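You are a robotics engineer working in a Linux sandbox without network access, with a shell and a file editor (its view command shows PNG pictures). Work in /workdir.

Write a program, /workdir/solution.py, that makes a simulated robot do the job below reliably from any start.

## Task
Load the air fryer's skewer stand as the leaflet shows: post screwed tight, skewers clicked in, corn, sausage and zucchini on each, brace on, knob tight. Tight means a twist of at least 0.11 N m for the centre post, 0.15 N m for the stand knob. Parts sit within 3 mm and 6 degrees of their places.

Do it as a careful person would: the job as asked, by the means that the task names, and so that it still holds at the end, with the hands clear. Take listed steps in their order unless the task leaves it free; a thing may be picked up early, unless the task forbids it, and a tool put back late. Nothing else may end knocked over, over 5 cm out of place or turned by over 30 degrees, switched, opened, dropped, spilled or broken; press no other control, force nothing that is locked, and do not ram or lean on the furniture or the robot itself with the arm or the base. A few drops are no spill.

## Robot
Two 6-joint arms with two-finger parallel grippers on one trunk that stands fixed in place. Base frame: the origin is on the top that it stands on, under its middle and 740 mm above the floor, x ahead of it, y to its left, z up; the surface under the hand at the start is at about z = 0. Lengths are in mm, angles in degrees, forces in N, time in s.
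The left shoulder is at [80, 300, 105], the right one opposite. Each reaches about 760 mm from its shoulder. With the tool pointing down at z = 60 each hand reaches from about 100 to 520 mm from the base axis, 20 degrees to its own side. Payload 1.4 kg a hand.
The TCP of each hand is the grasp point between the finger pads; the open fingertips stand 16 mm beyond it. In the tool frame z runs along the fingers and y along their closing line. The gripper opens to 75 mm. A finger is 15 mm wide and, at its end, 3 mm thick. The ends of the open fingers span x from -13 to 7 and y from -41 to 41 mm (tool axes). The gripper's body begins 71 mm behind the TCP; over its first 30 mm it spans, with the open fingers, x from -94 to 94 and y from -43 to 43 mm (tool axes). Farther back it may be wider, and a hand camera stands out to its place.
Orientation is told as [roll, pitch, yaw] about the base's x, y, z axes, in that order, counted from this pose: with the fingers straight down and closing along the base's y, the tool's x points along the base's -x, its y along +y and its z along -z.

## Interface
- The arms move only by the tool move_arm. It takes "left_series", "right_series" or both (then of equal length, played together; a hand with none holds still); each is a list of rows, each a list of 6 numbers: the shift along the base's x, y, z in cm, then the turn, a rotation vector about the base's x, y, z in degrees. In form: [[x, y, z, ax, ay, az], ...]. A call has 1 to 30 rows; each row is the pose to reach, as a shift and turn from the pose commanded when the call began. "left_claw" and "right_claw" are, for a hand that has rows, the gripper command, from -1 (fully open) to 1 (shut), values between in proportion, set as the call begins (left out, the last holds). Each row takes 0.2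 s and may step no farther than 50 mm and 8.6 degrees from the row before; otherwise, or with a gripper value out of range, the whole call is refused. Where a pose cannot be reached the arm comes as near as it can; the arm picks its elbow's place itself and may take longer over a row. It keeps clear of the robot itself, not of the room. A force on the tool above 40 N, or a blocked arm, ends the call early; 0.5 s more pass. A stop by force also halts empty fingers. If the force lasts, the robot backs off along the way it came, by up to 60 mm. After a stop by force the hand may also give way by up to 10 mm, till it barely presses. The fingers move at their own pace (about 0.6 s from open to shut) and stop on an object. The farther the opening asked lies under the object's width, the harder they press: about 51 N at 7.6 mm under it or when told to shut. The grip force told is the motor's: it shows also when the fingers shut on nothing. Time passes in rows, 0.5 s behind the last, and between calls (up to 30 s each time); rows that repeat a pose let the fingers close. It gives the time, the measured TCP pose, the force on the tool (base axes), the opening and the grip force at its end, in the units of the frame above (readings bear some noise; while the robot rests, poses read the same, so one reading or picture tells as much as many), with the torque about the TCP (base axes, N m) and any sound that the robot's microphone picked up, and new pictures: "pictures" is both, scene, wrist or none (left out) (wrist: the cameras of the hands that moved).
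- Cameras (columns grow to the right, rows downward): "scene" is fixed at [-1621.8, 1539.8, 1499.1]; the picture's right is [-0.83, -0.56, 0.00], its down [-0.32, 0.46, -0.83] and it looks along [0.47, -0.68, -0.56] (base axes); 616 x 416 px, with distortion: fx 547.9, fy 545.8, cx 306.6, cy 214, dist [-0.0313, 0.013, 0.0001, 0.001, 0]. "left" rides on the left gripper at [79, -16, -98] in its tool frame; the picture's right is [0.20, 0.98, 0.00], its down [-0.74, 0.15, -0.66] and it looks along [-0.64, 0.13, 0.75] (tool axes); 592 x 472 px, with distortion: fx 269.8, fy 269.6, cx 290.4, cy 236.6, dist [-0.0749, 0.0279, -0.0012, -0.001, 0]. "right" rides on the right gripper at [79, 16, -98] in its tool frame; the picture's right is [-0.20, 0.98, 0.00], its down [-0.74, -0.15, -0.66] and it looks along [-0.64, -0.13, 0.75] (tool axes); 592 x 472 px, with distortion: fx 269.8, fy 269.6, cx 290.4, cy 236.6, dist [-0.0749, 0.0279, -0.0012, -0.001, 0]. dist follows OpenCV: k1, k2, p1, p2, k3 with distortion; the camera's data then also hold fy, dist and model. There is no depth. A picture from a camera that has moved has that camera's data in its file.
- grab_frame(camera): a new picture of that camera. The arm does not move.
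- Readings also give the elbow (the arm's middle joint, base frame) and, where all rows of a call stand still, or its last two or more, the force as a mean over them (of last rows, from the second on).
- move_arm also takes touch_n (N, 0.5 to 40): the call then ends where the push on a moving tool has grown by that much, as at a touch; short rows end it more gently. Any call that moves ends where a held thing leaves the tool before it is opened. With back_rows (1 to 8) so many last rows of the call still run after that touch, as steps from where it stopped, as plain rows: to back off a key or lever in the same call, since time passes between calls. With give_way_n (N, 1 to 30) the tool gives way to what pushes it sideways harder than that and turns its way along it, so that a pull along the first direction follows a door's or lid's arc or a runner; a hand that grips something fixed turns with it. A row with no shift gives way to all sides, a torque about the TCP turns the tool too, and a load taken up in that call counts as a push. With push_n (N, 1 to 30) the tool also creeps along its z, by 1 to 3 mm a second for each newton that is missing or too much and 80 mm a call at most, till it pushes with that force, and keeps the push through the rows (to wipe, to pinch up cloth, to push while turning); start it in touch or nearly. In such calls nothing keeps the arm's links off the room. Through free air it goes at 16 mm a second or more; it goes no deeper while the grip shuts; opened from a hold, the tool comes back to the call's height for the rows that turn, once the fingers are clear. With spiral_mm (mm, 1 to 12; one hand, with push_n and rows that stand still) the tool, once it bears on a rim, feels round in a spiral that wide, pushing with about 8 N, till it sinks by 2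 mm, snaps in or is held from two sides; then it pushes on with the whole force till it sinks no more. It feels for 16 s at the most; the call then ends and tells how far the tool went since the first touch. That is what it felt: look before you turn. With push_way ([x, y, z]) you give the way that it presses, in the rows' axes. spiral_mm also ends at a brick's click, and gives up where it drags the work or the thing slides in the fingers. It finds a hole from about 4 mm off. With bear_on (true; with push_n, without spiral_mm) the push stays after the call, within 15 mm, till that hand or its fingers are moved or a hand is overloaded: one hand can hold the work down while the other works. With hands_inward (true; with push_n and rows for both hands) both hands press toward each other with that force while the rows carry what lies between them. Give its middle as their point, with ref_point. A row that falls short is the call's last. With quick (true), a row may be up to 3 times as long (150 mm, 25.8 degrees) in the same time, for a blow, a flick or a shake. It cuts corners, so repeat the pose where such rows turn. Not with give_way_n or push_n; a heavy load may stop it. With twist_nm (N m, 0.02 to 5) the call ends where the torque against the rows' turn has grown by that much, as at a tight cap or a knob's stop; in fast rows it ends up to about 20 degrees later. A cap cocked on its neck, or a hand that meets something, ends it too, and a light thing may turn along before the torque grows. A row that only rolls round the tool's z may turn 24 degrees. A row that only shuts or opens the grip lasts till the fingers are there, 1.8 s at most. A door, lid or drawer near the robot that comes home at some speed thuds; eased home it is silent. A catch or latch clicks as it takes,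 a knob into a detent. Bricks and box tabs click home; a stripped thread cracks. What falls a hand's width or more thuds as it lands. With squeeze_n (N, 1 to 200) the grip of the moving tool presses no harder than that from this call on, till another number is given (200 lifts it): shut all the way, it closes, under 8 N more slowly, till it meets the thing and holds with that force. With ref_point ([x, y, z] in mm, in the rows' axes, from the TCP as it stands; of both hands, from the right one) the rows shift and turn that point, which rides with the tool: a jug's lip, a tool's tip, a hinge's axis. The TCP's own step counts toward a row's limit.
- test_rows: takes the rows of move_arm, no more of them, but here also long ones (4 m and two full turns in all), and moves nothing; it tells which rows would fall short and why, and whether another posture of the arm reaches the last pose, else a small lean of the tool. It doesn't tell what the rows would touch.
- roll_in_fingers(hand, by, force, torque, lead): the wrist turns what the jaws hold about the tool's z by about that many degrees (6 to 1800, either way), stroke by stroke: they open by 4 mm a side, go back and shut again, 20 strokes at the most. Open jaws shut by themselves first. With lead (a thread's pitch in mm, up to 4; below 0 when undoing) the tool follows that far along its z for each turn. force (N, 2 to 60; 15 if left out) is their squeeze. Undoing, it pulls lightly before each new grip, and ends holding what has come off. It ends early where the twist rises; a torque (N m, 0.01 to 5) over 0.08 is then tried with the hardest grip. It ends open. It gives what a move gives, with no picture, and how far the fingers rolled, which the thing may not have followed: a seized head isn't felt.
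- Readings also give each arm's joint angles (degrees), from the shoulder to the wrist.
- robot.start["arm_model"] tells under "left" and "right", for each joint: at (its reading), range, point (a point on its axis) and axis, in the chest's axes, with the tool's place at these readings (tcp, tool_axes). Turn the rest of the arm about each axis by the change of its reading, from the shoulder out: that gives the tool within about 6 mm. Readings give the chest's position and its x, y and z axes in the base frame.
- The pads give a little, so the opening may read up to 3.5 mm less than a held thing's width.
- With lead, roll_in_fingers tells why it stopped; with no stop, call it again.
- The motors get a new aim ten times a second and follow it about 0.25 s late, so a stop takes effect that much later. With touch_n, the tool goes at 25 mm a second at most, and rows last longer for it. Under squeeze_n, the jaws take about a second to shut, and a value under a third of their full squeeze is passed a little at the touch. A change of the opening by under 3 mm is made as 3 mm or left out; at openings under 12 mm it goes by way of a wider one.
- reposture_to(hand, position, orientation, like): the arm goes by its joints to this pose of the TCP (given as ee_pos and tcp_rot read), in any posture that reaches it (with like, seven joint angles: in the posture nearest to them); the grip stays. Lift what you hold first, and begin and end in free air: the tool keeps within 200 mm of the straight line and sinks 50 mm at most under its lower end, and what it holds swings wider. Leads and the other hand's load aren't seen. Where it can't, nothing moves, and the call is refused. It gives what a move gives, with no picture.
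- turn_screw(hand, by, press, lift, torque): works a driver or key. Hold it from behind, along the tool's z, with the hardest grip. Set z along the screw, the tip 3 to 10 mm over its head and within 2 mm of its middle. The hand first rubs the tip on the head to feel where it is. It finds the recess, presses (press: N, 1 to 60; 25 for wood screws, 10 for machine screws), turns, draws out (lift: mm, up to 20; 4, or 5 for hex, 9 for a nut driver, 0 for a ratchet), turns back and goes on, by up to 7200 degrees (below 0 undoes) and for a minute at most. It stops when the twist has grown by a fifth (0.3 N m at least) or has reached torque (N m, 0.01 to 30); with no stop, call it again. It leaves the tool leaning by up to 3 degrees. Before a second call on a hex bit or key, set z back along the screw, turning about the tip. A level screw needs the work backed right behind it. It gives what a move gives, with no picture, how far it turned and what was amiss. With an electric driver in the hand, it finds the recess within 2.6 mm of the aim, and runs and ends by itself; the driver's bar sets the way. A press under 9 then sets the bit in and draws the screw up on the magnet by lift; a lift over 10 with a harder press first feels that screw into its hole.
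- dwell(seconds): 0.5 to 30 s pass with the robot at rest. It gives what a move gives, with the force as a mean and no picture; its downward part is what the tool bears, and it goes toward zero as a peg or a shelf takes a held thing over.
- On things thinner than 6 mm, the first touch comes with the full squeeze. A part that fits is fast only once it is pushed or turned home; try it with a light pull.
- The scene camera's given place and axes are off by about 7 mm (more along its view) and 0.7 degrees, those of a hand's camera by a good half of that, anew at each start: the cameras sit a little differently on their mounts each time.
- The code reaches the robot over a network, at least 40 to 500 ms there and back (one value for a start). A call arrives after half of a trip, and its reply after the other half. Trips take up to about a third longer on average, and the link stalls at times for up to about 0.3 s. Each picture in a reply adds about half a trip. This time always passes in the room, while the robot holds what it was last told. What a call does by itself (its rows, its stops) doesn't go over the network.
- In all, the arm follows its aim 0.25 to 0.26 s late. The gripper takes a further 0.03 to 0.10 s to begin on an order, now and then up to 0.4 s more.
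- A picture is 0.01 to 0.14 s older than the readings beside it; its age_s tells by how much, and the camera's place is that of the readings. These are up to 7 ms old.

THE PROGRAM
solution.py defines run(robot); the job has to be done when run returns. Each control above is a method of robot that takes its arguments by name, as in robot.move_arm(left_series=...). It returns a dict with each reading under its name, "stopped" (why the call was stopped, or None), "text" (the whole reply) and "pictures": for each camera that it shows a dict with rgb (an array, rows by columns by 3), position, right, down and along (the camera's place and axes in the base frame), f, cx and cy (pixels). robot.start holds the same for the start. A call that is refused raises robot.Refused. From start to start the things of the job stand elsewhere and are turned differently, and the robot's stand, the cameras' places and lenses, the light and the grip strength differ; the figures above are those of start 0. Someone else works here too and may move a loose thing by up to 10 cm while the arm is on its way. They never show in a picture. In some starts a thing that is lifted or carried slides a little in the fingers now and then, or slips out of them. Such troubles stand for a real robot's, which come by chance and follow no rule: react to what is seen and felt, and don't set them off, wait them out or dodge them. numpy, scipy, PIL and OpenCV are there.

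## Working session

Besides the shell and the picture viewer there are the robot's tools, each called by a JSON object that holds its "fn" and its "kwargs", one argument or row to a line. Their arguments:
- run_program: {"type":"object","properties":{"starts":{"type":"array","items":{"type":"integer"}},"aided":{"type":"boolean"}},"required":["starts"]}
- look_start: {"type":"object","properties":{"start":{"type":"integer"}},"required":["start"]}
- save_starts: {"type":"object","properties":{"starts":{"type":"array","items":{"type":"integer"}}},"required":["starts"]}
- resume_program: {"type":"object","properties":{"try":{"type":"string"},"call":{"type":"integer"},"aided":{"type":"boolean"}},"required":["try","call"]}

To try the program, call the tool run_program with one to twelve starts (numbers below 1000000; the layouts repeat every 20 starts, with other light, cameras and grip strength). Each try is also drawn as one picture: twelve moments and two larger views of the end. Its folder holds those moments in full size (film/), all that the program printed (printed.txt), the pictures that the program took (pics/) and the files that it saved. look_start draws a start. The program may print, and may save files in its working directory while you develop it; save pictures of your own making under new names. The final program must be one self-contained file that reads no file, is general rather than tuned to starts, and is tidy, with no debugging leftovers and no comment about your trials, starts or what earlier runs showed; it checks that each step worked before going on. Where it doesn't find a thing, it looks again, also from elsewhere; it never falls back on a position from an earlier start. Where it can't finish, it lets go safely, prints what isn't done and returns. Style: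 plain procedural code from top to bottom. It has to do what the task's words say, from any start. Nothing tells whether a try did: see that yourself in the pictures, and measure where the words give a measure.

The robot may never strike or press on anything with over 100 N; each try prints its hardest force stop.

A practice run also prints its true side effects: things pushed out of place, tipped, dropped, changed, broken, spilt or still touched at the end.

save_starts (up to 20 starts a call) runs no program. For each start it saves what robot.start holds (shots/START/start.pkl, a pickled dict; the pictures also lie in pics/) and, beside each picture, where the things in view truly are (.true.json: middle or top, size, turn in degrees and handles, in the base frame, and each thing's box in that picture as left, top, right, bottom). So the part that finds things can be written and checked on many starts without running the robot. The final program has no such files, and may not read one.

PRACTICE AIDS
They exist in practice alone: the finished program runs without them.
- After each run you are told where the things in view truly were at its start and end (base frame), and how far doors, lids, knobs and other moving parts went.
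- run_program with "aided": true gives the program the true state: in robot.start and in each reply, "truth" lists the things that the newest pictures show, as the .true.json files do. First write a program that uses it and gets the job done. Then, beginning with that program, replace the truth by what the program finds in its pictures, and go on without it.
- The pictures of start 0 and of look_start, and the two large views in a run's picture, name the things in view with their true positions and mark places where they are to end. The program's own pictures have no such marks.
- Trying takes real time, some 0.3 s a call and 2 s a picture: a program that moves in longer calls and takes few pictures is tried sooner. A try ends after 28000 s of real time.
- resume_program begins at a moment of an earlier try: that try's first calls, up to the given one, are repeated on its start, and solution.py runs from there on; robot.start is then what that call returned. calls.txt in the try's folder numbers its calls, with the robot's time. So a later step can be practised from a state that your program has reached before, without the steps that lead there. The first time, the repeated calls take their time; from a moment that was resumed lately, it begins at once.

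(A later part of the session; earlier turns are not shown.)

```bash
cd /workdir && cat src/60_handle.py
```

```text
# ---------------------------------------------------------------- choosing a grip

PAD = np.array([-1.0, 0.0, 8.0])
TIPS = np.array([FINGER_FRONT[0], FINGER_BACK[0]]) * [1, 0, 1]
PARTS = {
    "post": Record(tip=62.0, width=22.0, spare=14, squeeze=200, sway=3.0, seat=8.0, entry=10.0),
    "skewer": Record(tip=25.0, width=3.6, spare=18, squeeze=200, sway=0.2, seat=8.0, entry=10.0),
    "corn": Record(tip=4.0, width=43.0, spare=14, squeeze=6, sway=0.4, seat=30.0, entry=74.0),
    "sausage": Record(tip=4.0, width=33.0, spare=14, squeeze=6, sway=0.4, seat=48.0, entry=56.0),
    "zucchini": Record(tip=4.0, width=39.0, spare=14, squeeze=6, sway=0.4, seat=66.0, entry=38.0),
    "brace": Record(tip=4.5, width=26.0, spare=12, squeeze=200, sway=3.0, seat=90.0, entry=24.0),
    "knob": Record(tip=4.0, width=30.0, spare=14, squeeze=200, sway=0.5, seat=102.0, entry=12.0),
}
TIGHT = {"post": 0.11, "knob": 0.15}
FASTENED = ("skewer", *TIGHT)
HEADINGS = np.arange(0, 360, 10)
LOOK_HEIGHT = 45.0


def grip_pose(kind, heading, tilt, tip=None):
    """The tool's pose in a thing's own frame, with the fingertips at some height on it."""
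    axes = tool_axes(heading, tilt)
    return frame(((tip or PARTS[kind].tip) - ((TIPS - PAD) @ axes[2]).min()) * UP - axes @ PAD, axes)


def grip_on(thing, heading, tilt):
    """The tool's pose in a thing's own frame; a lying rod is pinched high up, with the fingertips on the ground."""
    if not fallen(thing):
        return grip_pose(thing.kind, heading, tilt)
    tool = thing.pose @ grip_pose(thing.kind, heading, tilt, PARTS["post"].tip)
    tips = carry(tool, TIPS)
    return inverse(thing.pose) @ shifted(tool, np.clip(ground_at(tips[0]) + 2 - tips[:, 2].min(), 0, 8.5) * UP)


def fallen(thing):
    return thing.kind in RACKED and lies(thing)


def firm(kind, grip):
    """Whether a grip is good enough to press or screw a thing home."""
    return carry(inverse(grip), PAD)[2] < PARTS[kind].tip + 16 and (kind not in TIGHT or lean(grip) > 135)


def in_seat(thing, seat):
    step = step_between(job.dish.pose @ seat, thing.pose)
    return np.hypot(*step[:2]) < 5 and step[2] < PARTS[thing.kind].entry and lean(thing.pose) < 15


def rate_line(arm, tool, length, solids, around, ease=1.0):
    """How good a straight way up from a tool pose is: its clearance, cut down near the joints' limits."""
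    rating = 15.0
    for height in np.linspace(length, 0, 2 + int(length / 20)):
        pose = shifted(tool, height * UP)
        angles = solve(arm, pose)
        if angles is None:
            return -np.inf
        rating = min(rating, clearance(pose, solids, around, ease), 2 * joint_room(arm, angles) - 3, angles[2] - 25)
        if rating < 0:
            break
    return rating - 0.01 * abs(angles[5])


def rate_seat(arm, kind, seat, grip):
    """How well the hand can bring a thing to its seat, with the thing turned by each of the HEADINGS."""
    part = PARTS[kind]
    solids = hand_solids(arm, part.width + 10)
    around = surroundings(arm, [thing for thing in known(kind) if in_seat(thing, seat)])
    return np.array([rate_line(arm, stepped(job.dish.pose @ seat, [0, 0, 7, 0, 0, heading]) @ inverse(grip),
                               part.entry + 13, solids, around) for heading in HEADINGS])


def rate_mounting(arm, kind, seat, grip):
    """Like rate_seat, but a thing that is to be screwed with this grip needs room for a quarter turn."""
    ratings = rate_seat(arm, kind, seat, grip)
    return np.min([np.roll(ratings, k) for k in range(9 if kind in TIGHT and firm(kind, grip) else 1)], axis=0)


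def rate_headings(arm, thing, seat, tilt):
    """How well a thing can be seated if it is gripped at some tilt and at each of the HEADINGS."""
    ratings = rate_mounting(arm, thing.kind, seat, inverse(grip_on(thing, 0, tilt)))
    return np.tile(ratings.reshape(3, -1).max(0), 3) if thing.kind == "brace" else np.full(len(HEADINGS), ratings.max())


def plan_grips(arm, thing, seat):
    """The grips with which the arm can take a thing and, if given a seat, seat it; each after its rating."""
    part, plans = PARTS[thing.kind], []
    solids, around = hand_solids(arm, part.width + part.spare), surroundings(arm, [thing])
    tilts = range(-130, 131, 10) if seat is None else range(50, 71, 5) if fallen(thing) else range(-20, 61, 10)
    for tilt in tilts:
        limits = np.full(len(HEADINGS), 15.0) if seat is None else rate_headings(arm, thing, seat, tilt)
        for heading, limit in zip(HEADINGS[limits > 0], limits[limits > 0]):
            tool = grip_on(thing, heading, tilt)
            taking = rate_line(arm, thing.pose @ tool, LOOK_HEIGHT, solids, around, 3.5)
            if taking > 0 and (not fallen(thing) or abs((thing.pose @ tool)[2, 1]) < 0.1):
                rating = np.sqrt(taking * limit) - 0.08 * abs(tilt - 10) + job.random.normal(0, 0.5 * job.attempt)
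                plans.append((rating, thing, inverse(tool)))
    return plans


def free_spots(arm):
    """Places on the table or on a board with room for the held thing, the best first."""
    radius = 55 if arm.held.kind in RACKED else SHAPES[arm.held.kind].radius
    cloud = np.vstack([cloud_of([thing for thing in job.things if thing is not arm.held]), job.fixed])
    cloud, handy, spots = cloud[cloud[:, 2] > BOARD_TOP + 2], np.array([270, arm.sign * 220, 0]), []
    for spot in handy + grid(100, 260, 0, step=20):
        edge, room = abs(off_board(spot)[0]) - radius, np.linalg.norm((cloud - spot)[:, :2], axis=1).min() - radius
        if edge > 0 and room > 15 and off_dish(spot) > radius:
            worth = min(room, edge + 30, 50) + 1.5 * ground_at(spot) - 0.1 * np.linalg.norm(spot - handy)
            spots.append((worth, spot + ground_at(spot) * UP))
    return [spot for _, spot in sorted(spots, key=lambda entry: -entry[0])]


def plan_setting_down(arm, spot):
    """The tool's best pose to leave the held thing at a spot and the pose that the thing will rest in, or None.

    A rod is laid so that it can be taken at a slant; other things are left so that they tip upright.
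    """
    kind, plans = arm.held.kind, [(0, None)]
    solids, around = hand_solids(arm, PARTS[kind].width + 10), surroundings(arm)
    level = lying(kind) if kind in RACKED else np.eye(3)
    tilts = [0] if kind in RACKED else range(-40, 41, 20)
    for heading, tilt, flip in product(HEADINGS, tilts, (0, 180) if kind in FOODS else (0,)):
        left, resting = [make_thing(kind, frame(spot, turn(heading * UP) @ axes) @ frame(-SHAPES[kind].height / 2 * UP))
                         for axes in (level @ turn((flip + tilt) * arm.grip[1, :3]), level)]
        for thing in (left, resting):
            thing.pose = shifted(thing.pose, (spot - lowest_point(thing))[2] * UP)
        tools = [left.pose @ inverse(arm.grip)] + [resting.pose @ grip_on(resting, 0, 60)] * (kind in RACKED)
        rating = min(rate_line(arm, shifted(tool, 2 * UP), LOOK_HEIGHT, solids, around, 3.5) for tool in tools)
        plans.append((rating * (1 - 0.012 * abs(tilt)) * lean(tools[0]) / 180, (tools[0], resting.pose)))
    return max(plans, key=lambda plan: plan[0])[1]


# ---------------------------------------------------------------- picking things up

def glide(arm, start, end, pace):
    """Moves the tool along a straight line with its joints kept loose. False if it was stopped."""
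    postures = straight(arm, start, end, pace)
    expect(postures is not None, f"the {arm.side} arm cannot reach that far")
    return play(arm, wiggled(postures[:-1], 2.3, 2.3) + postures[-1:])


def holds(arm):
    return arm.held is not None and opening(arm) > 1.3


def approach(kind, seat):
    """Takes an open hand over the thing of that kind that it can grip best; gives the arm, the thing and the grip.

    If no grip will do for the seat, it picks one with which the thing can be moved to a better place.
    """
    part = PARTS[kind]
    things = [thing for thing in known(kind) if in_seat(thing, seat)]
    things = things or [thing for thing in known(kind) if off_dish(thing.pose[:3, 3]) < 0 or fallen(thing)] or known(kind)
    expect(things, f"no {kind} is to be seen")
    for direct, arm in product((True, False), job.arms[::-1] if kind in FOODS else job.arms):
        park(other_arm(arm))
        plans = [plan for thing in things if direct or fallen(thing) or kind not in RACKED
                 for plan in plan_grips(arm, thing, seat if direct else None)]
        set_opening(arm, part.width + part.spare)
        for rating, thing, grip in sorted(plans, key=lambda plan: -plan[0])[:100]:
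            goal = thing.pose @ inverse(grip)
            inward = 4 * unit(arm.points[0] - goal[:3, 3])
            if travel(arm, solve(arm, shifted(goal, LOOK_HEIGHT * UP)), 4, [solve(arm, shifted(goal, inward), 0.5)]):
                log("plan", arm.side, kind, direct, round(rating, 1), "tilt", round(180 - lean(grip)), "of", len(plans))
                arm.direct = direct
                return arm, thing, grip
    raise Setback(f"no hand can get to the {kind}")


def look_closely(arm, thing, seat):
    """Finds the thing under the hand afresh; tells whether it is still about as the grip was planned."""
    view, planned = take_view(arm), thing.pose
    others = [other for other in job.things if other is not thing]
    if in_seat(thing, seat):
        expect(measure_stand(view) > 0.4, "the stand is not where it was")
        seen = locate_in_seat([view], thing.kind, seat, others)
    else:
        seen = locate([view], thing.kind, middle_of(thing)[:3, 3], 15, others)
    sway = 3 if lean(seen.pose) > 1 else 0.4
    share = fit([view], [seen], [3, 3, 1, sway, sway, 3], middle_of(seen), others=others)
    note("seen", view, [seen], share, seen.score)
    expect(share > 0.3 and seen.score > 0.25, f"the {thing.kind} is not where it was")
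    thing.pose = turned_like(seen, planned)
    change = step_between(planned, thing.pose)
    return np.linalg.norm(change[:3]) < 10 and np.linalg.norm(change[3:]) < 6


def take_hold(kind, seat):
    """Grips a thing of that kind where it is; gives the arm."""
    part = PARTS[kind]
    for _ in range(3):
        arm, thing, grip = approach(kind, seat)
        if look_closely(arm, thing, seat):
            break
    goal = thing.pose @ inverse(grip)
    expect(glide(arm, tool_pose(arm), goal, 5), f"the hand bumped beside the {kind}")
    settle(arm, goal, 1.5)
    expect(np.linalg.norm(tool_pose(arm)[:3, 3] - goal[:3, 3]) < 6, f"the hand does not get down beside the {kind}")
    if fallen(thing) and kind == "skewer":
        glide(arm, goal, shifted(goal, -6 * UP), 1)
    set_opening(arm, 0, part.squeeze)
    call("dwell", seconds=0.5)
    log("gripped", state(arm))
    if abs(opening(arm) - part.width + 0.8) > 1.3 + 0.07 * part.width:
        set_opening(arm, part.width + part.spare)
        raise Setback(f"the fingers missed the {kind}")
    arm.held, arm.source = thing, tool_pose(arm)
    arm.grip, arm.sway = inverse(arm.source) @ thing.pose, 3.0 if lean(thing.pose) > 3 else part.sway
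    return arm


def lift(arm, seat):
    """Takes the thing straight up; a long one that slides down in the fingers is lifted that much more."""
    thing, height = arm.held, 35.0
    if in_seat(thing, seat):
        height = PARTS[thing.kind].entry + 15 - offset_from(arm, seat)[2]
    expect(glide(arm, arm.source, shifted(arm.source, height * UP), 3) and holds(arm), f"the {thing.kind} did not come up")
    if thing.kind in RACKED and not lies(thing):
        view = take_view(arm)
        thing.pose = view.tool @ arm.grip
        sunk = (thing.pose - locate_in_hand([view], thing, arm.sway).pose)[2, 3]
        note("lifted", view, [thing], sunk)
        if sunk > 8:
            arm.grip, arm.source = inverse(view.tool) @ shifted(thing.pose, -sunk * UP), shifted(arm.source, sunk * UP)
            rise(arm, sunk)


def let_go(arm):
    """Opens the fingers and takes the hand straight up, over the top of the stand."""
    thing = arm.held
    thing.pose = tool_pose(arm) @ arm.grip
    set_opening(arm, PARTS[thing.kind].width + 10)
    arm.held = arm.grip = None
    rise(arm, max(132 - tool_pose(arm)[2, 3], 25))


def set_down(arm, goal):
    """Leaves the held thing where the tool has some pose. False if the hand cannot get there."""
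    if not any(travel(arm, solve(arm, shifted(goal, height * UP)), 2, [solve(arm, goal)]) for height in (35, 70, 110)):
        return False
    glide(arm, tool_pose(arm), shifted(goal, 15 * UP), 3)
    settle(arm, shifted(goal, 15 * UP))
    glide(arm, tool_pose(arm), shifted(goal, -2 * UP), 0.8)
    let_go(arm)
    return True


def set_aside(arm):
    """Leaves the held thing at a free place, from where it is easily taken again."""
    thing = arm.held
    park(other_arm(arm))
    for spot in free_spots(arm)[:30]:
        plan = plan_setting_down(arm, spot)
        if plan and set_down(arm, plan[0]):
            thing.pose = plan[1]
            log("set aside", thing.kind, spot)
            return
    raise Setback(f"there is no place to set the {thing.kind} down")


def put_back(arm):
    """Sets the held thing down where it was taken from, or else right below."""
    if not set_down(arm, arm.source):
        height = cloud_of([make_thing(arm.held.kind, tool_pose(arm) @ arm.grip)])[:, 2].min()
        glide(arm, tool_pose(arm), shifted(tool_pose(arm), -height * UP), 2)
        let_go(arm)


# ---------------------------------------------------------------- lining a held thing up with its seat

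def stand():
    return [job.dish] + [thing for thing in job.things if thing.mounted]


def measure_stand(view):
    """Finds the stand in a picture, near where it was; gives the share of its outline seen."""
    others = [thing for thing in job.things if thing not in stand()]
    level = frame([*job.dish.pose[:2, 3], 0], turn([0, 0, heading_of(job.dish.pose)]))
    for step in (1.0, 2.5):
        move_things(stand(), level @ inverse(job.dish.pose))
        search([view], stand(), grid(6 * step, 6 * step, 3, step=step), grid(0, 0, 3 * step, step=1.5), step, others)
        share = fit([view], stand(), [3, 3, 2, 0.4, 0.4, 3], None, (3, 2, 2), others)
        if share > 0.45:
            break
    return share


def place_by_stand(view):
    """Moves a picture's camera so that it shows the stand where that is noted; gives the picture."""
    before = job.dish.pose
    share = measure_stand(view)
    note("side stand", view, stand(), share)
    motion = before @ inverse(job.dish.pose)
    move_things(stand(), motion)
    view.pose, view.tool = motion @ view.pose, motion @ view.tool
    expect(share > 0.4, f"the {view.arm.side} hand does not see the stand")
    return view


def find_stand(arm):
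    """Looks for the stand, which may have been moved."""
    for view in scan(arm, job.dish.pose[:3, 3] + grid(160, 160, 0, step=40), 5):
        place = spot_dish(view, job.dish.pose[:3, 3], 130)
        if place is not None:
            move_things(stand(), frame(place - job.dish.pose[:3, 3]))
            search([view], stand(), grid(8, 8, 0, step=2), grid(0, 0, 56, step=4), 2.0)
            if measure_stand(view) > 0.5:
                return
    raise Setback("the stand is not to be seen")


def locate_in_seat(views, kind, seat, others):
    """The thing of some kind that best explains the pictures at a seat or on its way down to it."""
    thing = make_thing(kind, job.dish.pose @ seat)
    shifts = np.arange(-5, PARTS[kind].entry + 2)[:, None, None] * UP + grid(1, 1, 0, step=1)
    spins = grid(0, 0, 58 * (kind == "brace"), step=2)
    thing.score = search(views, [thing], shifts.reshape(-1, 3), spins, others=others)
    thing.score *= right_colour(views, thing, others)
    return thing


def watch(watcher, thing, sight, hands=(), postures=()):
    """Sets a hand where it sees a thing at the stand across some line of sight.

    It has to see past the hands (each a pose and solids) and leave the other arm room for the postures.
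    """
    points = cloud_of([thing])
    points = np.vstack([carry(job.dish.pose, ring(12) * 90 + 16 * UP), points[::len(points) // 24]])
    eyes, middle = watcher.cameras[:, :3, 3], points[12:].mean(0)
    sharp = sharpness(watcher, points, 0)
    for tool, solids in hands:
        sharp *= ~behind_hand(eyes, points, tool, solids)
    for other in stand():
        sharp *= ~behind_thing(eyes, points, other)
    across = np.linalg.norm(np.cross(unit(middle - eyes), unit(sight)), axis=1)
    steep = np.clip(2 * unit(eyes - job.dish.pose[:3, 3])[:, 2], 0, 1)
    scores = sharp[:, 12:].mean(1) * (sharp[:, :12] > 0).mean(1) * across * steep ** 2
    for _ in range(8):
        index = go_to_best(watcher, scores * job.random.uniform(0.8, 1, len(eyes)), 35)
        if not postures or allowed(other_arm(watcher), postures, "other arm"):
            break
        scores[np.linalg.norm(eyes - eyes[index], axis=1) < 50] = 0


def locate_in_hand(views, thing, sway):
    """The held thing as it best explains the pictures: about where it was, unless it has clearly slid."""
    across = views[0].tool[:3, 1]
    along = unit(cross(across, thing.pose[:3, 2]))
    axes = np.array([along, across, cross(along, across)])
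    pivot, others = frame(carry(views[0].tool, PAD), axes.T), [other for other in job.things if other is not thing]
    still, slid = make_thing(thing.kind, thing.pose), make_thing(thing.kind, thing.pose)
    loose = sway if thing.kind == "skewer" else 3.0
    turns, reach = grid(0, 5.5 * loose, 16 * (thing.kind == "brace"), step=4), (12, 2, 16)
    if thing.kind in RACKED:
        slid.pose, reach = stepped(slid.pose, [0, 0, -16, 0, 0, 0]), (4, 2, 32)
    search(views, [slid], grid(*reach, step=2) @ axes, turns, 1.5, others, pivot)
    for trial, sway in ((still, sway), (slid, loose)):
        search(views, [trial], grid(5, 2, 7, step=1.0) @ axes, grid(0, 2 * sway, 0, step=2), 1.0, others, pivot)
        trial.share = fit(views, [trial], [2, 1, 2, sway / 3, sway, 3], pivot, (3, 2, 2), others)
        trial.score = match(views, [trial], np.zeros((1, 3)), others=others)[0]
    log("hold", thing.kind, round(still.score, 2), round(slid.score, 2), step_between(still.pose, slid.pose))
    return slid if slid.score > still.score + 0.06 else still


def measure_hold(arm):
    """Finds the stand, and how the held thing sits between the fingers, in pictures from both hands."""
    thing, view = arm.held, take_view(arm)
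    expect(holds(arm), f"the {thing.kind} slipped out of the fingers")
    thing.pose = view.tool @ arm.grip
    share = measure_stand(view)
    note("own stand", view, stand(), share)
    expect(share > 0.4, "the stand is not where it was")
    side_view = take_view(other_arm(arm))
    side_view.beyond = [(view.tool, hand_solids(arm, opening(arm)))]
    seen = locate_in_hand([view, place_by_stand(side_view)], thing, arm.sway)
    thing.pose = seen.pose
    note("held", [view, side_view], [thing], seen.share, seen.score)
    expect(seen.share > 0.41 and seen.score > 0.15, f"the {thing.kind} is not seen in the fingers")
    log("slid", thing.kind, step_between(arm.grip, inverse(view.tool) @ thing.pose))
    arm.grip = inverse(view.tool) @ thing.pose


def holding_at(arm, seat, height, heading=0.0):
    """The tool's pose that has the held thing at some height over its seat."""
    return stepped(job.dish.pose @ seat, [0, 0, height, 0, 0, heading]) @ inverse(arm.grip)


def offset_from(arm, seat):
    return step_between(job.dish.pose @ seat, tool_pose(arm) @ arm.grip)


def in_sight(arm, seat, heading):
    """The share of the held thing's foot that the stand leaves in its own camera's view, just over the seat."""
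    tool, cloud = holding_at(arm, seat, PARTS[arm.held.kind].entry + 5, heading), SHAPES[arm.held.kind].cloud
    eye, points = (tool @ arm.mount)[:3, 3], carry(tool @ arm.grip, cloud[cloud[:, 2] < 23])
    return 1 - np.any([behind_thing(eye, points, other, 3) for other in stand()], axis=0).mean()


def line_up(arm, seat):
    """Carries the held thing over its seat and has the other hand watch; gives the seat, turned as suits the hand."""
    kind, part = arm.held.kind, PARTS[arm.held.kind]
    park(other_arm(arm))
    ratings = rate_mounting(arm, kind, seat, arm.grip)
    if kind == "brace":
        ratings[HEADINGS % 120 > 0] = -np.inf
    ratings *= [0.1 + in_sight(arm, seat, heading) for heading in HEADINGS]
    expect(ratings.max() > 0, f"there is no room to seat the {kind}")
    seat = stepped(seat, [0, 0, 0, 0, 0, HEADINGS[ratings.argmax()]])
    expect(travel(arm, solve(arm, holding_at(arm, seat, part.entry + 20)), 5), f"the {kind} did not get to the stand")
    tool = holding_at(arm, seat, part.entry + 8)
    held, hand = make_thing(kind, tool @ arm.grip), (tool, hand_solids(arm, opening(arm)))
    lowest = [solve(arm, shifted(tool, aside - 25 * UP), 0.5) for aside in ring(6) * 20]
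    watch(other_arm(arm), held, (middle_of(held) - tool @ arm.mount)[:3, 3], [hand],
          [angles for angles in lowest if angles is not None])
    return seat


def aim(arm, seat):
    """Measures and corrects until the held thing hangs just over the seat."""
    for _ in range(5):
        measure_hold(arm)
        goal = holding_at(arm, seat, PARTS[arm.held.kind].entry + 5)
        change = step_between(tool_pose(arm), goal)
        log("offset", offset_from(arm, seat), "change", change)
        settle(arm, goal)
        if np.linalg.norm(change[:3]) < 3.5 and np.linalg.norm(change[3:]) < 1.5:
            break
```

```bash
cd /workdir && cat src/70_mount.py src/90_run.py
```

```text
# ---------------------------------------------------------------- seating things

def lower(arm, seat, start, end, pace):
    """Lets the held thing down over its seat; gives the height that it came to."""
    glide(arm, holding_at(arm, seat, start), holding_at(arm, seat, end), pace)
    return offset_from(arm, seat)[2]


def enter(arm, seat):
    """Lowers the held thing into its hole or on to its pin, trying round about if it lands on the rim.

    Gives the seat, shifted to where the thing went in.
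    """
    entry, drift = PARTS[arm.held.kind].entry, np.zeros(3)
    for attempt in range(8):
        beside = shifted(seat, -drift if attempt < 2 else 2.8 * ring(6)[attempt - 2])
        aim(arm, beside)
        settle(arm, holding_at(arm, beside, entry + 2))
        height = lower(arm, beside, entry + 2, entry - 9, 0.7)
        if entry - 3.5 < height < entry - 1:
            height = lower(arm, beside, entry - 9, entry - 12, 0.25)
        log("enter", offset_from(arm, seat), state(arm))
        if height < entry - 3.2 and holds(arm):
            return beside
        drift = ((tool_pose(arm) - holding_at(arm, beside, 0))[:3, 3] * [0.7, 0.7, 0]).clip(-2, 2)
        lower(arm, beside, entry - 9, entry + 6, 2)
    raise Setback(f"the {arm.held.kind} did not go in")


def click(arm, seat):
    """Presses the skewer straight down, harder and harder, until it snaps in."""
    for force in (6, 11, 16, 20, 24, 28, 32):
        resting = posture_for(arm, holding_at(arm, seat, offset_from(arm, seat)[2]))
        pressing = resting + deflection(arm, resting, -force * UP, (job.dish.pose @ seat)[:3, 3])
        moved = play(arm, wiggled(np.linspace(commanded(arm), pressing, 5)[1:], 2.3, 2.0) + [pressing])
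        log("push", force, offset_from(arm, seat), state(arm))
        if "snap" in job.heard or not moved:
            break
    play(arm, list(np.linspace(commanded(arm), resting, 4)[1:]) + fading(resting, 4))
    expect("snap" in job.heard, "the skewer did not click in")


def twist(arm):
    """The torque against a clockwise turn; the joints' friction adds up to 0.16 N m to it."""
    return job.reply[arm.side + "_ft_torque"][2]


def swing(arm, seat, start, end, height, pace):
    """Postures that turn the hand about the seat's axis from one heading to another."""
    headings = np.linspace(start, end, 2 + int(abs(end - start) / pace))[1:]
    return [posture_for(arm, holding_at(arm, seat, height, heading)) for heading in headings]


def tighten(arm, seat, height, last):
    """Turns on in small steps; true once the twist stays well above what is asked."""
    heading, twists = offset_from(arm, seat)[5], [0.0]
    for heading in np.arange(heading - 3, max(heading - 40, last), -2.0):
        play(arm, swing(arm, seat, heading, heading, height - 6, 2))
        twists.append(twist(arm) - TIGHT[arm.held.kind])
        log("more", round(twist(arm), 2), offset_from(arm, seat), state(arm))
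        if min(twists[-2:]) > 0.25 or min(twists[-5:]) > 0.18:
            return True
    return False


def screw(arm, seat):
    """Turns the held thing clockwise, stroke by stroke, until it is tight right at the start of a stroke."""
    free = rate_seat(arm, arm.held.kind, seat, arm.grip) > 0
    first = 10.0 * np.argmin([*free[1:10], False])
    last = max(-10.0 * np.argmin([*free[:-15:-1], False]), first - 160)
    expect(first - last > 30, f"there is no room to turn the {arm.held.kind}")
    heading, turned, top = 0.0, 0.0, offset_from(arm, seat)[2]
    log("strokes", first, last)
    while turned < 9 * 360:
        height = max(top - turned / 360, 0)
        met = not play(arm, swing(arm, seat, heading, last, height - 6, 6), twist_nm=0.12) or twist(arm) > 0.24
        log("turn", met, round(turned), round(twist(arm), 2), offset_from(arm, seat), state(arm))
        tight = met and tighten(arm, seat, height, last)
        turned, heading = turned + max(heading - offset_from(arm, seat)[5], 10), offset_from(arm, seat)[5]
        if tight or heading < last + 30:
            play(arm, swing(arm, seat, heading, heading, height, 6))
            if tight and heading > first - 45:
                return True
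            set_opening(arm, PARTS[arm.held.kind].width + 10)
            back = swing(arm, seat, heading, first, height, 7)
            play(arm, back + fading(back[-1], 4))
            set_opening(arm, 0)
            expect(holds(arm), f"the {arm.held.kind} is not between the fingers")
            heading = first
    return False


def fasten(arm, seat):
    """Brings the entered thing home in the way that it needs, and lets go of it."""
    thing = arm.held
    park(other_arm(arm))
    if thing.kind == "skewer":
        click(arm, seat)
    elif thing.kind not in TIGHT:
        lower(arm, seat, PARTS[thing.kind].entry - 9, 6, 3)
        height = lower(arm, seat, 6, -5, 1.0)
        log("down", offset_from(arm, seat), state(arm))
        expect(height < 9, f"the {thing.kind} does not go all the way down")
    try:
        job.fastened = thing.kind not in TIGHT or screw(arm, seat)
    finally:
        let_go(arm)
        job.things.remove(thing)


def inspect(views, kind, seat):
    """Notes what the pictures show in the seat; true if a thing of that kind is down in it and was fastened."""
    expect(measure_stand(views[0]) > 0.4, "the stand is not where it was")
    views[1:] = map(place_by_stand, views[1:])
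    job.things = [thing for thing in job.things if thing not in known(kind) or not in_seat(thing, seat)]
    thing = locate_in_seat(views, kind, seat, job.things)
    share = fit(views, [thing], [1, 1, 2, 0.5, 0.5, 1], others=job.things)
    height, heading = step_between(job.dish.pose @ seat, thing.pose)[[2, 5]]
    note("inspect", views, [thing], share, thing.score, height)
    if share > 0.3 and thing.score > 0.2:
        job.things.append(thing)
        if job.fastened if kind in FASTENED else height < 7 and abs(heading) < 10:
            thing.mounted, thing.pose = True, job.dish.pose @ seat
    return thing.mounted


def mount(kind, seat):
    """Takes a thing of that kind, or goes on with the one in hand, and fixes it in its seat.

    False if the thing had to be let go on the way, to be taken with a better grip.
    """
    job.heard, job.fastened, entered = "", False, False
    arm = next((arm for arm in job.arms if arm.held), None)
    if arm is None:
        arm = take_hold(kind, seat)
        entered = kind in FASTENED and in_seat(arm.held, seat)
        if not entered:
            lift(arm, seat)
    if entered:
        fasten(arm, stepped(seat, [0, 0, 0, 0, 0, offset_from(arm, seat)[5]]))
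    elif arm.direct:
        entrance = enter(arm, line_up(arm, seat))
        if kind in FASTENED and not firm(kind, arm.grip):
            let_go(arm)
            return False
        fasten(arm, entrance)
    else:
        set_aside(arm)
        return False
    expect(inspect([take_view(arm)], kind, seat), f"the {kind} is not home")
    return True


# ---------------------------------------------------------------- the job

ATTEMPTS = 7


def wake(robot):
    job.robot, job.reply, job.heard, job.random = robot, robot.start, "", np.random.default_rng(0)
    job.arms = job.left, job.right = make_arm("left"), make_arm("right")
    job.things = [make_thing("unseen", frame())]
    job.fixed = np.vstack([skin(0, 0, 60, 0, 400)] + [skin(*arm.points[0][:2], 45, 0, 130) for arm in job.arms])[::7]
    job.plinths = [grid(40, 100, 0, step=20) + arm.points[0] * [1, 1, 0] for arm in job.arms]
    for arm in job.arms:
        play(arm, sweep(arm, commanded(arm), commanded(arm) + [0, -30, 10, 0, 0, 0], 20))


def prepare():
    """Calibrates both arms on the dish and finds all things on the table."""
    job.things, dishes = [make_thing("unseen", frame())], []
    for arm in job.arms:
        park(other_arm(arm))
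        dishes.append(calibrate(arm))
    job.dish = make_thing("dish", align_arms(dishes))
    job.things.append(job.dish)
    views, dishes = survey(), []
    for arm in job.arms:
        park(other_arm(arm))
        dishes.append(refine_calibration(arm))
    job.dish.pose = align_arms(dishes)
    for view in views:
        place_view(view)
    forget_loose()
    read_table(views)


def draw_out():
    """Takes both hands straight up out of the work, with whatever they still hold."""
    call("dwell", seconds=2)
    for arm in job.arms:
        if arm.held and not holds(arm):
            let_go(arm)
        rise(arm, 140 - tool_pose(arm)[2, 3] + (35 if arm.held else 0))


def get_ready():
    """Prepares for the job, from the beginning again after each setback."""
    for _ in range(4):
        try:
            return prepare()
        except Setback as setback:
            print(f"getting ready: {setback}")
            draw_out()
    raise Setback("the arms could not be made ready")


def recover(kind, seat):
    """Draws the hands out of the work and looks afresh; tells whether the seat turns out to be filled."""
    draw_out()
    for arm in job.arms:
        if arm.held and job.attempt % 3 == 0 and kind not in RACKED:
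            set_aside(arm)
        arm.sway = 3.0 if job.attempt > 1 else arm.sway
    for arm in job.arms:
        park(arm)
    free = job.right if job.left.held else job.left
    if other_arm(free).held:
        find_stand(free)
        return False
    forget_loose()
    job.things.append(make_thing("unseen", frame()))
    find_stand(free)
    awaited, views = make_thing(kind, job.dish.pose @ seat), []
    for _ in range(2):
        watch(free, awaited, (middle_of(awaited) - views[0].pose)[:3, 3] if views else UP)
        views.append(take_view(free))
    filled = inspect(views, kind, seat)
    survey(min(25 * (job.attempt - 1), 75))
    return filled


def carry_out(kind, seat):
    """Mounts one thing, looking afresh and trying again after each setback."""
    for job.attempt in range(ATTEMPTS):
        try:
            if job.attempt and recover(kind, seat) or any(mount(kind, seat) for _ in range(3)):
                return
        except Setback as setback:
            print(f"{kind}: {setback}")
    raise Setback(f"the {kind} could not be mounted")


def stand_back():
    """Sets down whatever is held and takes both hands clear."""
    for arm in job.arms:
        with suppress(Setback):
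            if arm.held:
                put_back(arm) if holds(arm) else let_go(arm)
            rise(arm, 140 - tool_pose(arm)[2, 3])
            park(arm)


def run(robot):
    steps = [("post", np.zeros(3))] + [(kind, spoke) for kind in ("skewer", *FOODS) for spoke in SPOKES]
    steps += [("brace", np.zeros(3)), ("knob", np.zeros(3))]
    try:
        wake(robot)
        get_ready()
        while steps:
            kind, place = steps[0]
            carry_out(kind, frame(place + PARTS[kind].seat * UP))
            steps.pop(0)
        print("The skewer stand is loaded.")
    except Setback as setback:
        print(f"Stopped: {setback}. Not mounted: {', '.join(kind for kind, _ in steps)}.")
    stand_back()
```

```bash
cd /workdir && cat > build.sh <<'EOF'
#!/bin/bash
cd /workdir
if [ -n "$1" ]; then
  cat src/*.py dev/hook.py > solution.py; for f in "$@"; do cat dev/$f.py >> solution.py; done
else
  cat src/*.py | grep -vE '^\s*(log|note)\(' > solution.py
fi
python3 -m py_compile solution.py && wc -l solution.py
EOF
./build.sh && grep -nE '\b(log|note|state)\(' solution.py; cat dev/names.py | head -30; python3 dev/names.py; ./build.sh f1; cat dev/L; ls runs | tail -5; free -g; nproc
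```

```text
1939 solution.py
1010:        top, seen, points = top_view(view, np.log(view.colour + 6), (300, 0), 640, 20, 2.0)
1040:    tone = np.median(-np.diff(np.log(np.vstack(colours) + 6), axis=1), axis=0)
import ast,builtins,sys,symtable
src=open('/workdir/solution.py').read();top=symtable.symtable(src,'s','exec')
defined={s.get_name() for s in top.get_symbols() if s.is_assigned() or s.is_imported()}|set(dir(builtins))
used=set()
def walk(t):
    for s in t.get_symbols():
        if s.is_global() and s.is_referenced():
            used.add(s.get_name())
            if s.get_name() not in defined: print('undefined',s.get_name(),'in',t.get_name())
        if t.get_type()=='function' and s.is_local() and s.get_name() in defined-set(dir(builtins)) and '-s' in sys.argv: print('shadow',s.get_name(),'in',t.get_name())
        if t.get_type()=='function' and s.is_local() and not s.is_referenced() and s.get_name()!='_' and not any(s.get_name() in c.get_identifiers() for c in t.get_children()) and '-s' in sys.argv: print('unused local',s.get_name(),'in',t.get_name())
    for c in t.get_children(): walk(c)
walk(top)
print('unused',sorted(defined-used-set(dir(builtins))))
unused ['run']
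2087 solution.py
#!/bin/bash
# L rundir from to : condensed log
awk -v a=${2:-0} -v b=${3:-99999} '{c=$2; gsub(/[c\]]/,"",c); if (c+0>=a && c+0<=b) print}' /workdir/runs/$1/log.txt | grep -v -E "found|not allowed|CHECK|stand dish|SURVEY|turn False|more |real " | sed -E 's/dq \[[^]]*\] //; s/T \[[^]]*\]//; s/  +/ /g' | cut -c1-${4:-150}
026_start123
026_start124
026_start126
026_start127
028_start18
               total        used        free      shared  buff/cache   available
Mem:               3           0           3           0           0           3
Swap:              0           0           0
2
```

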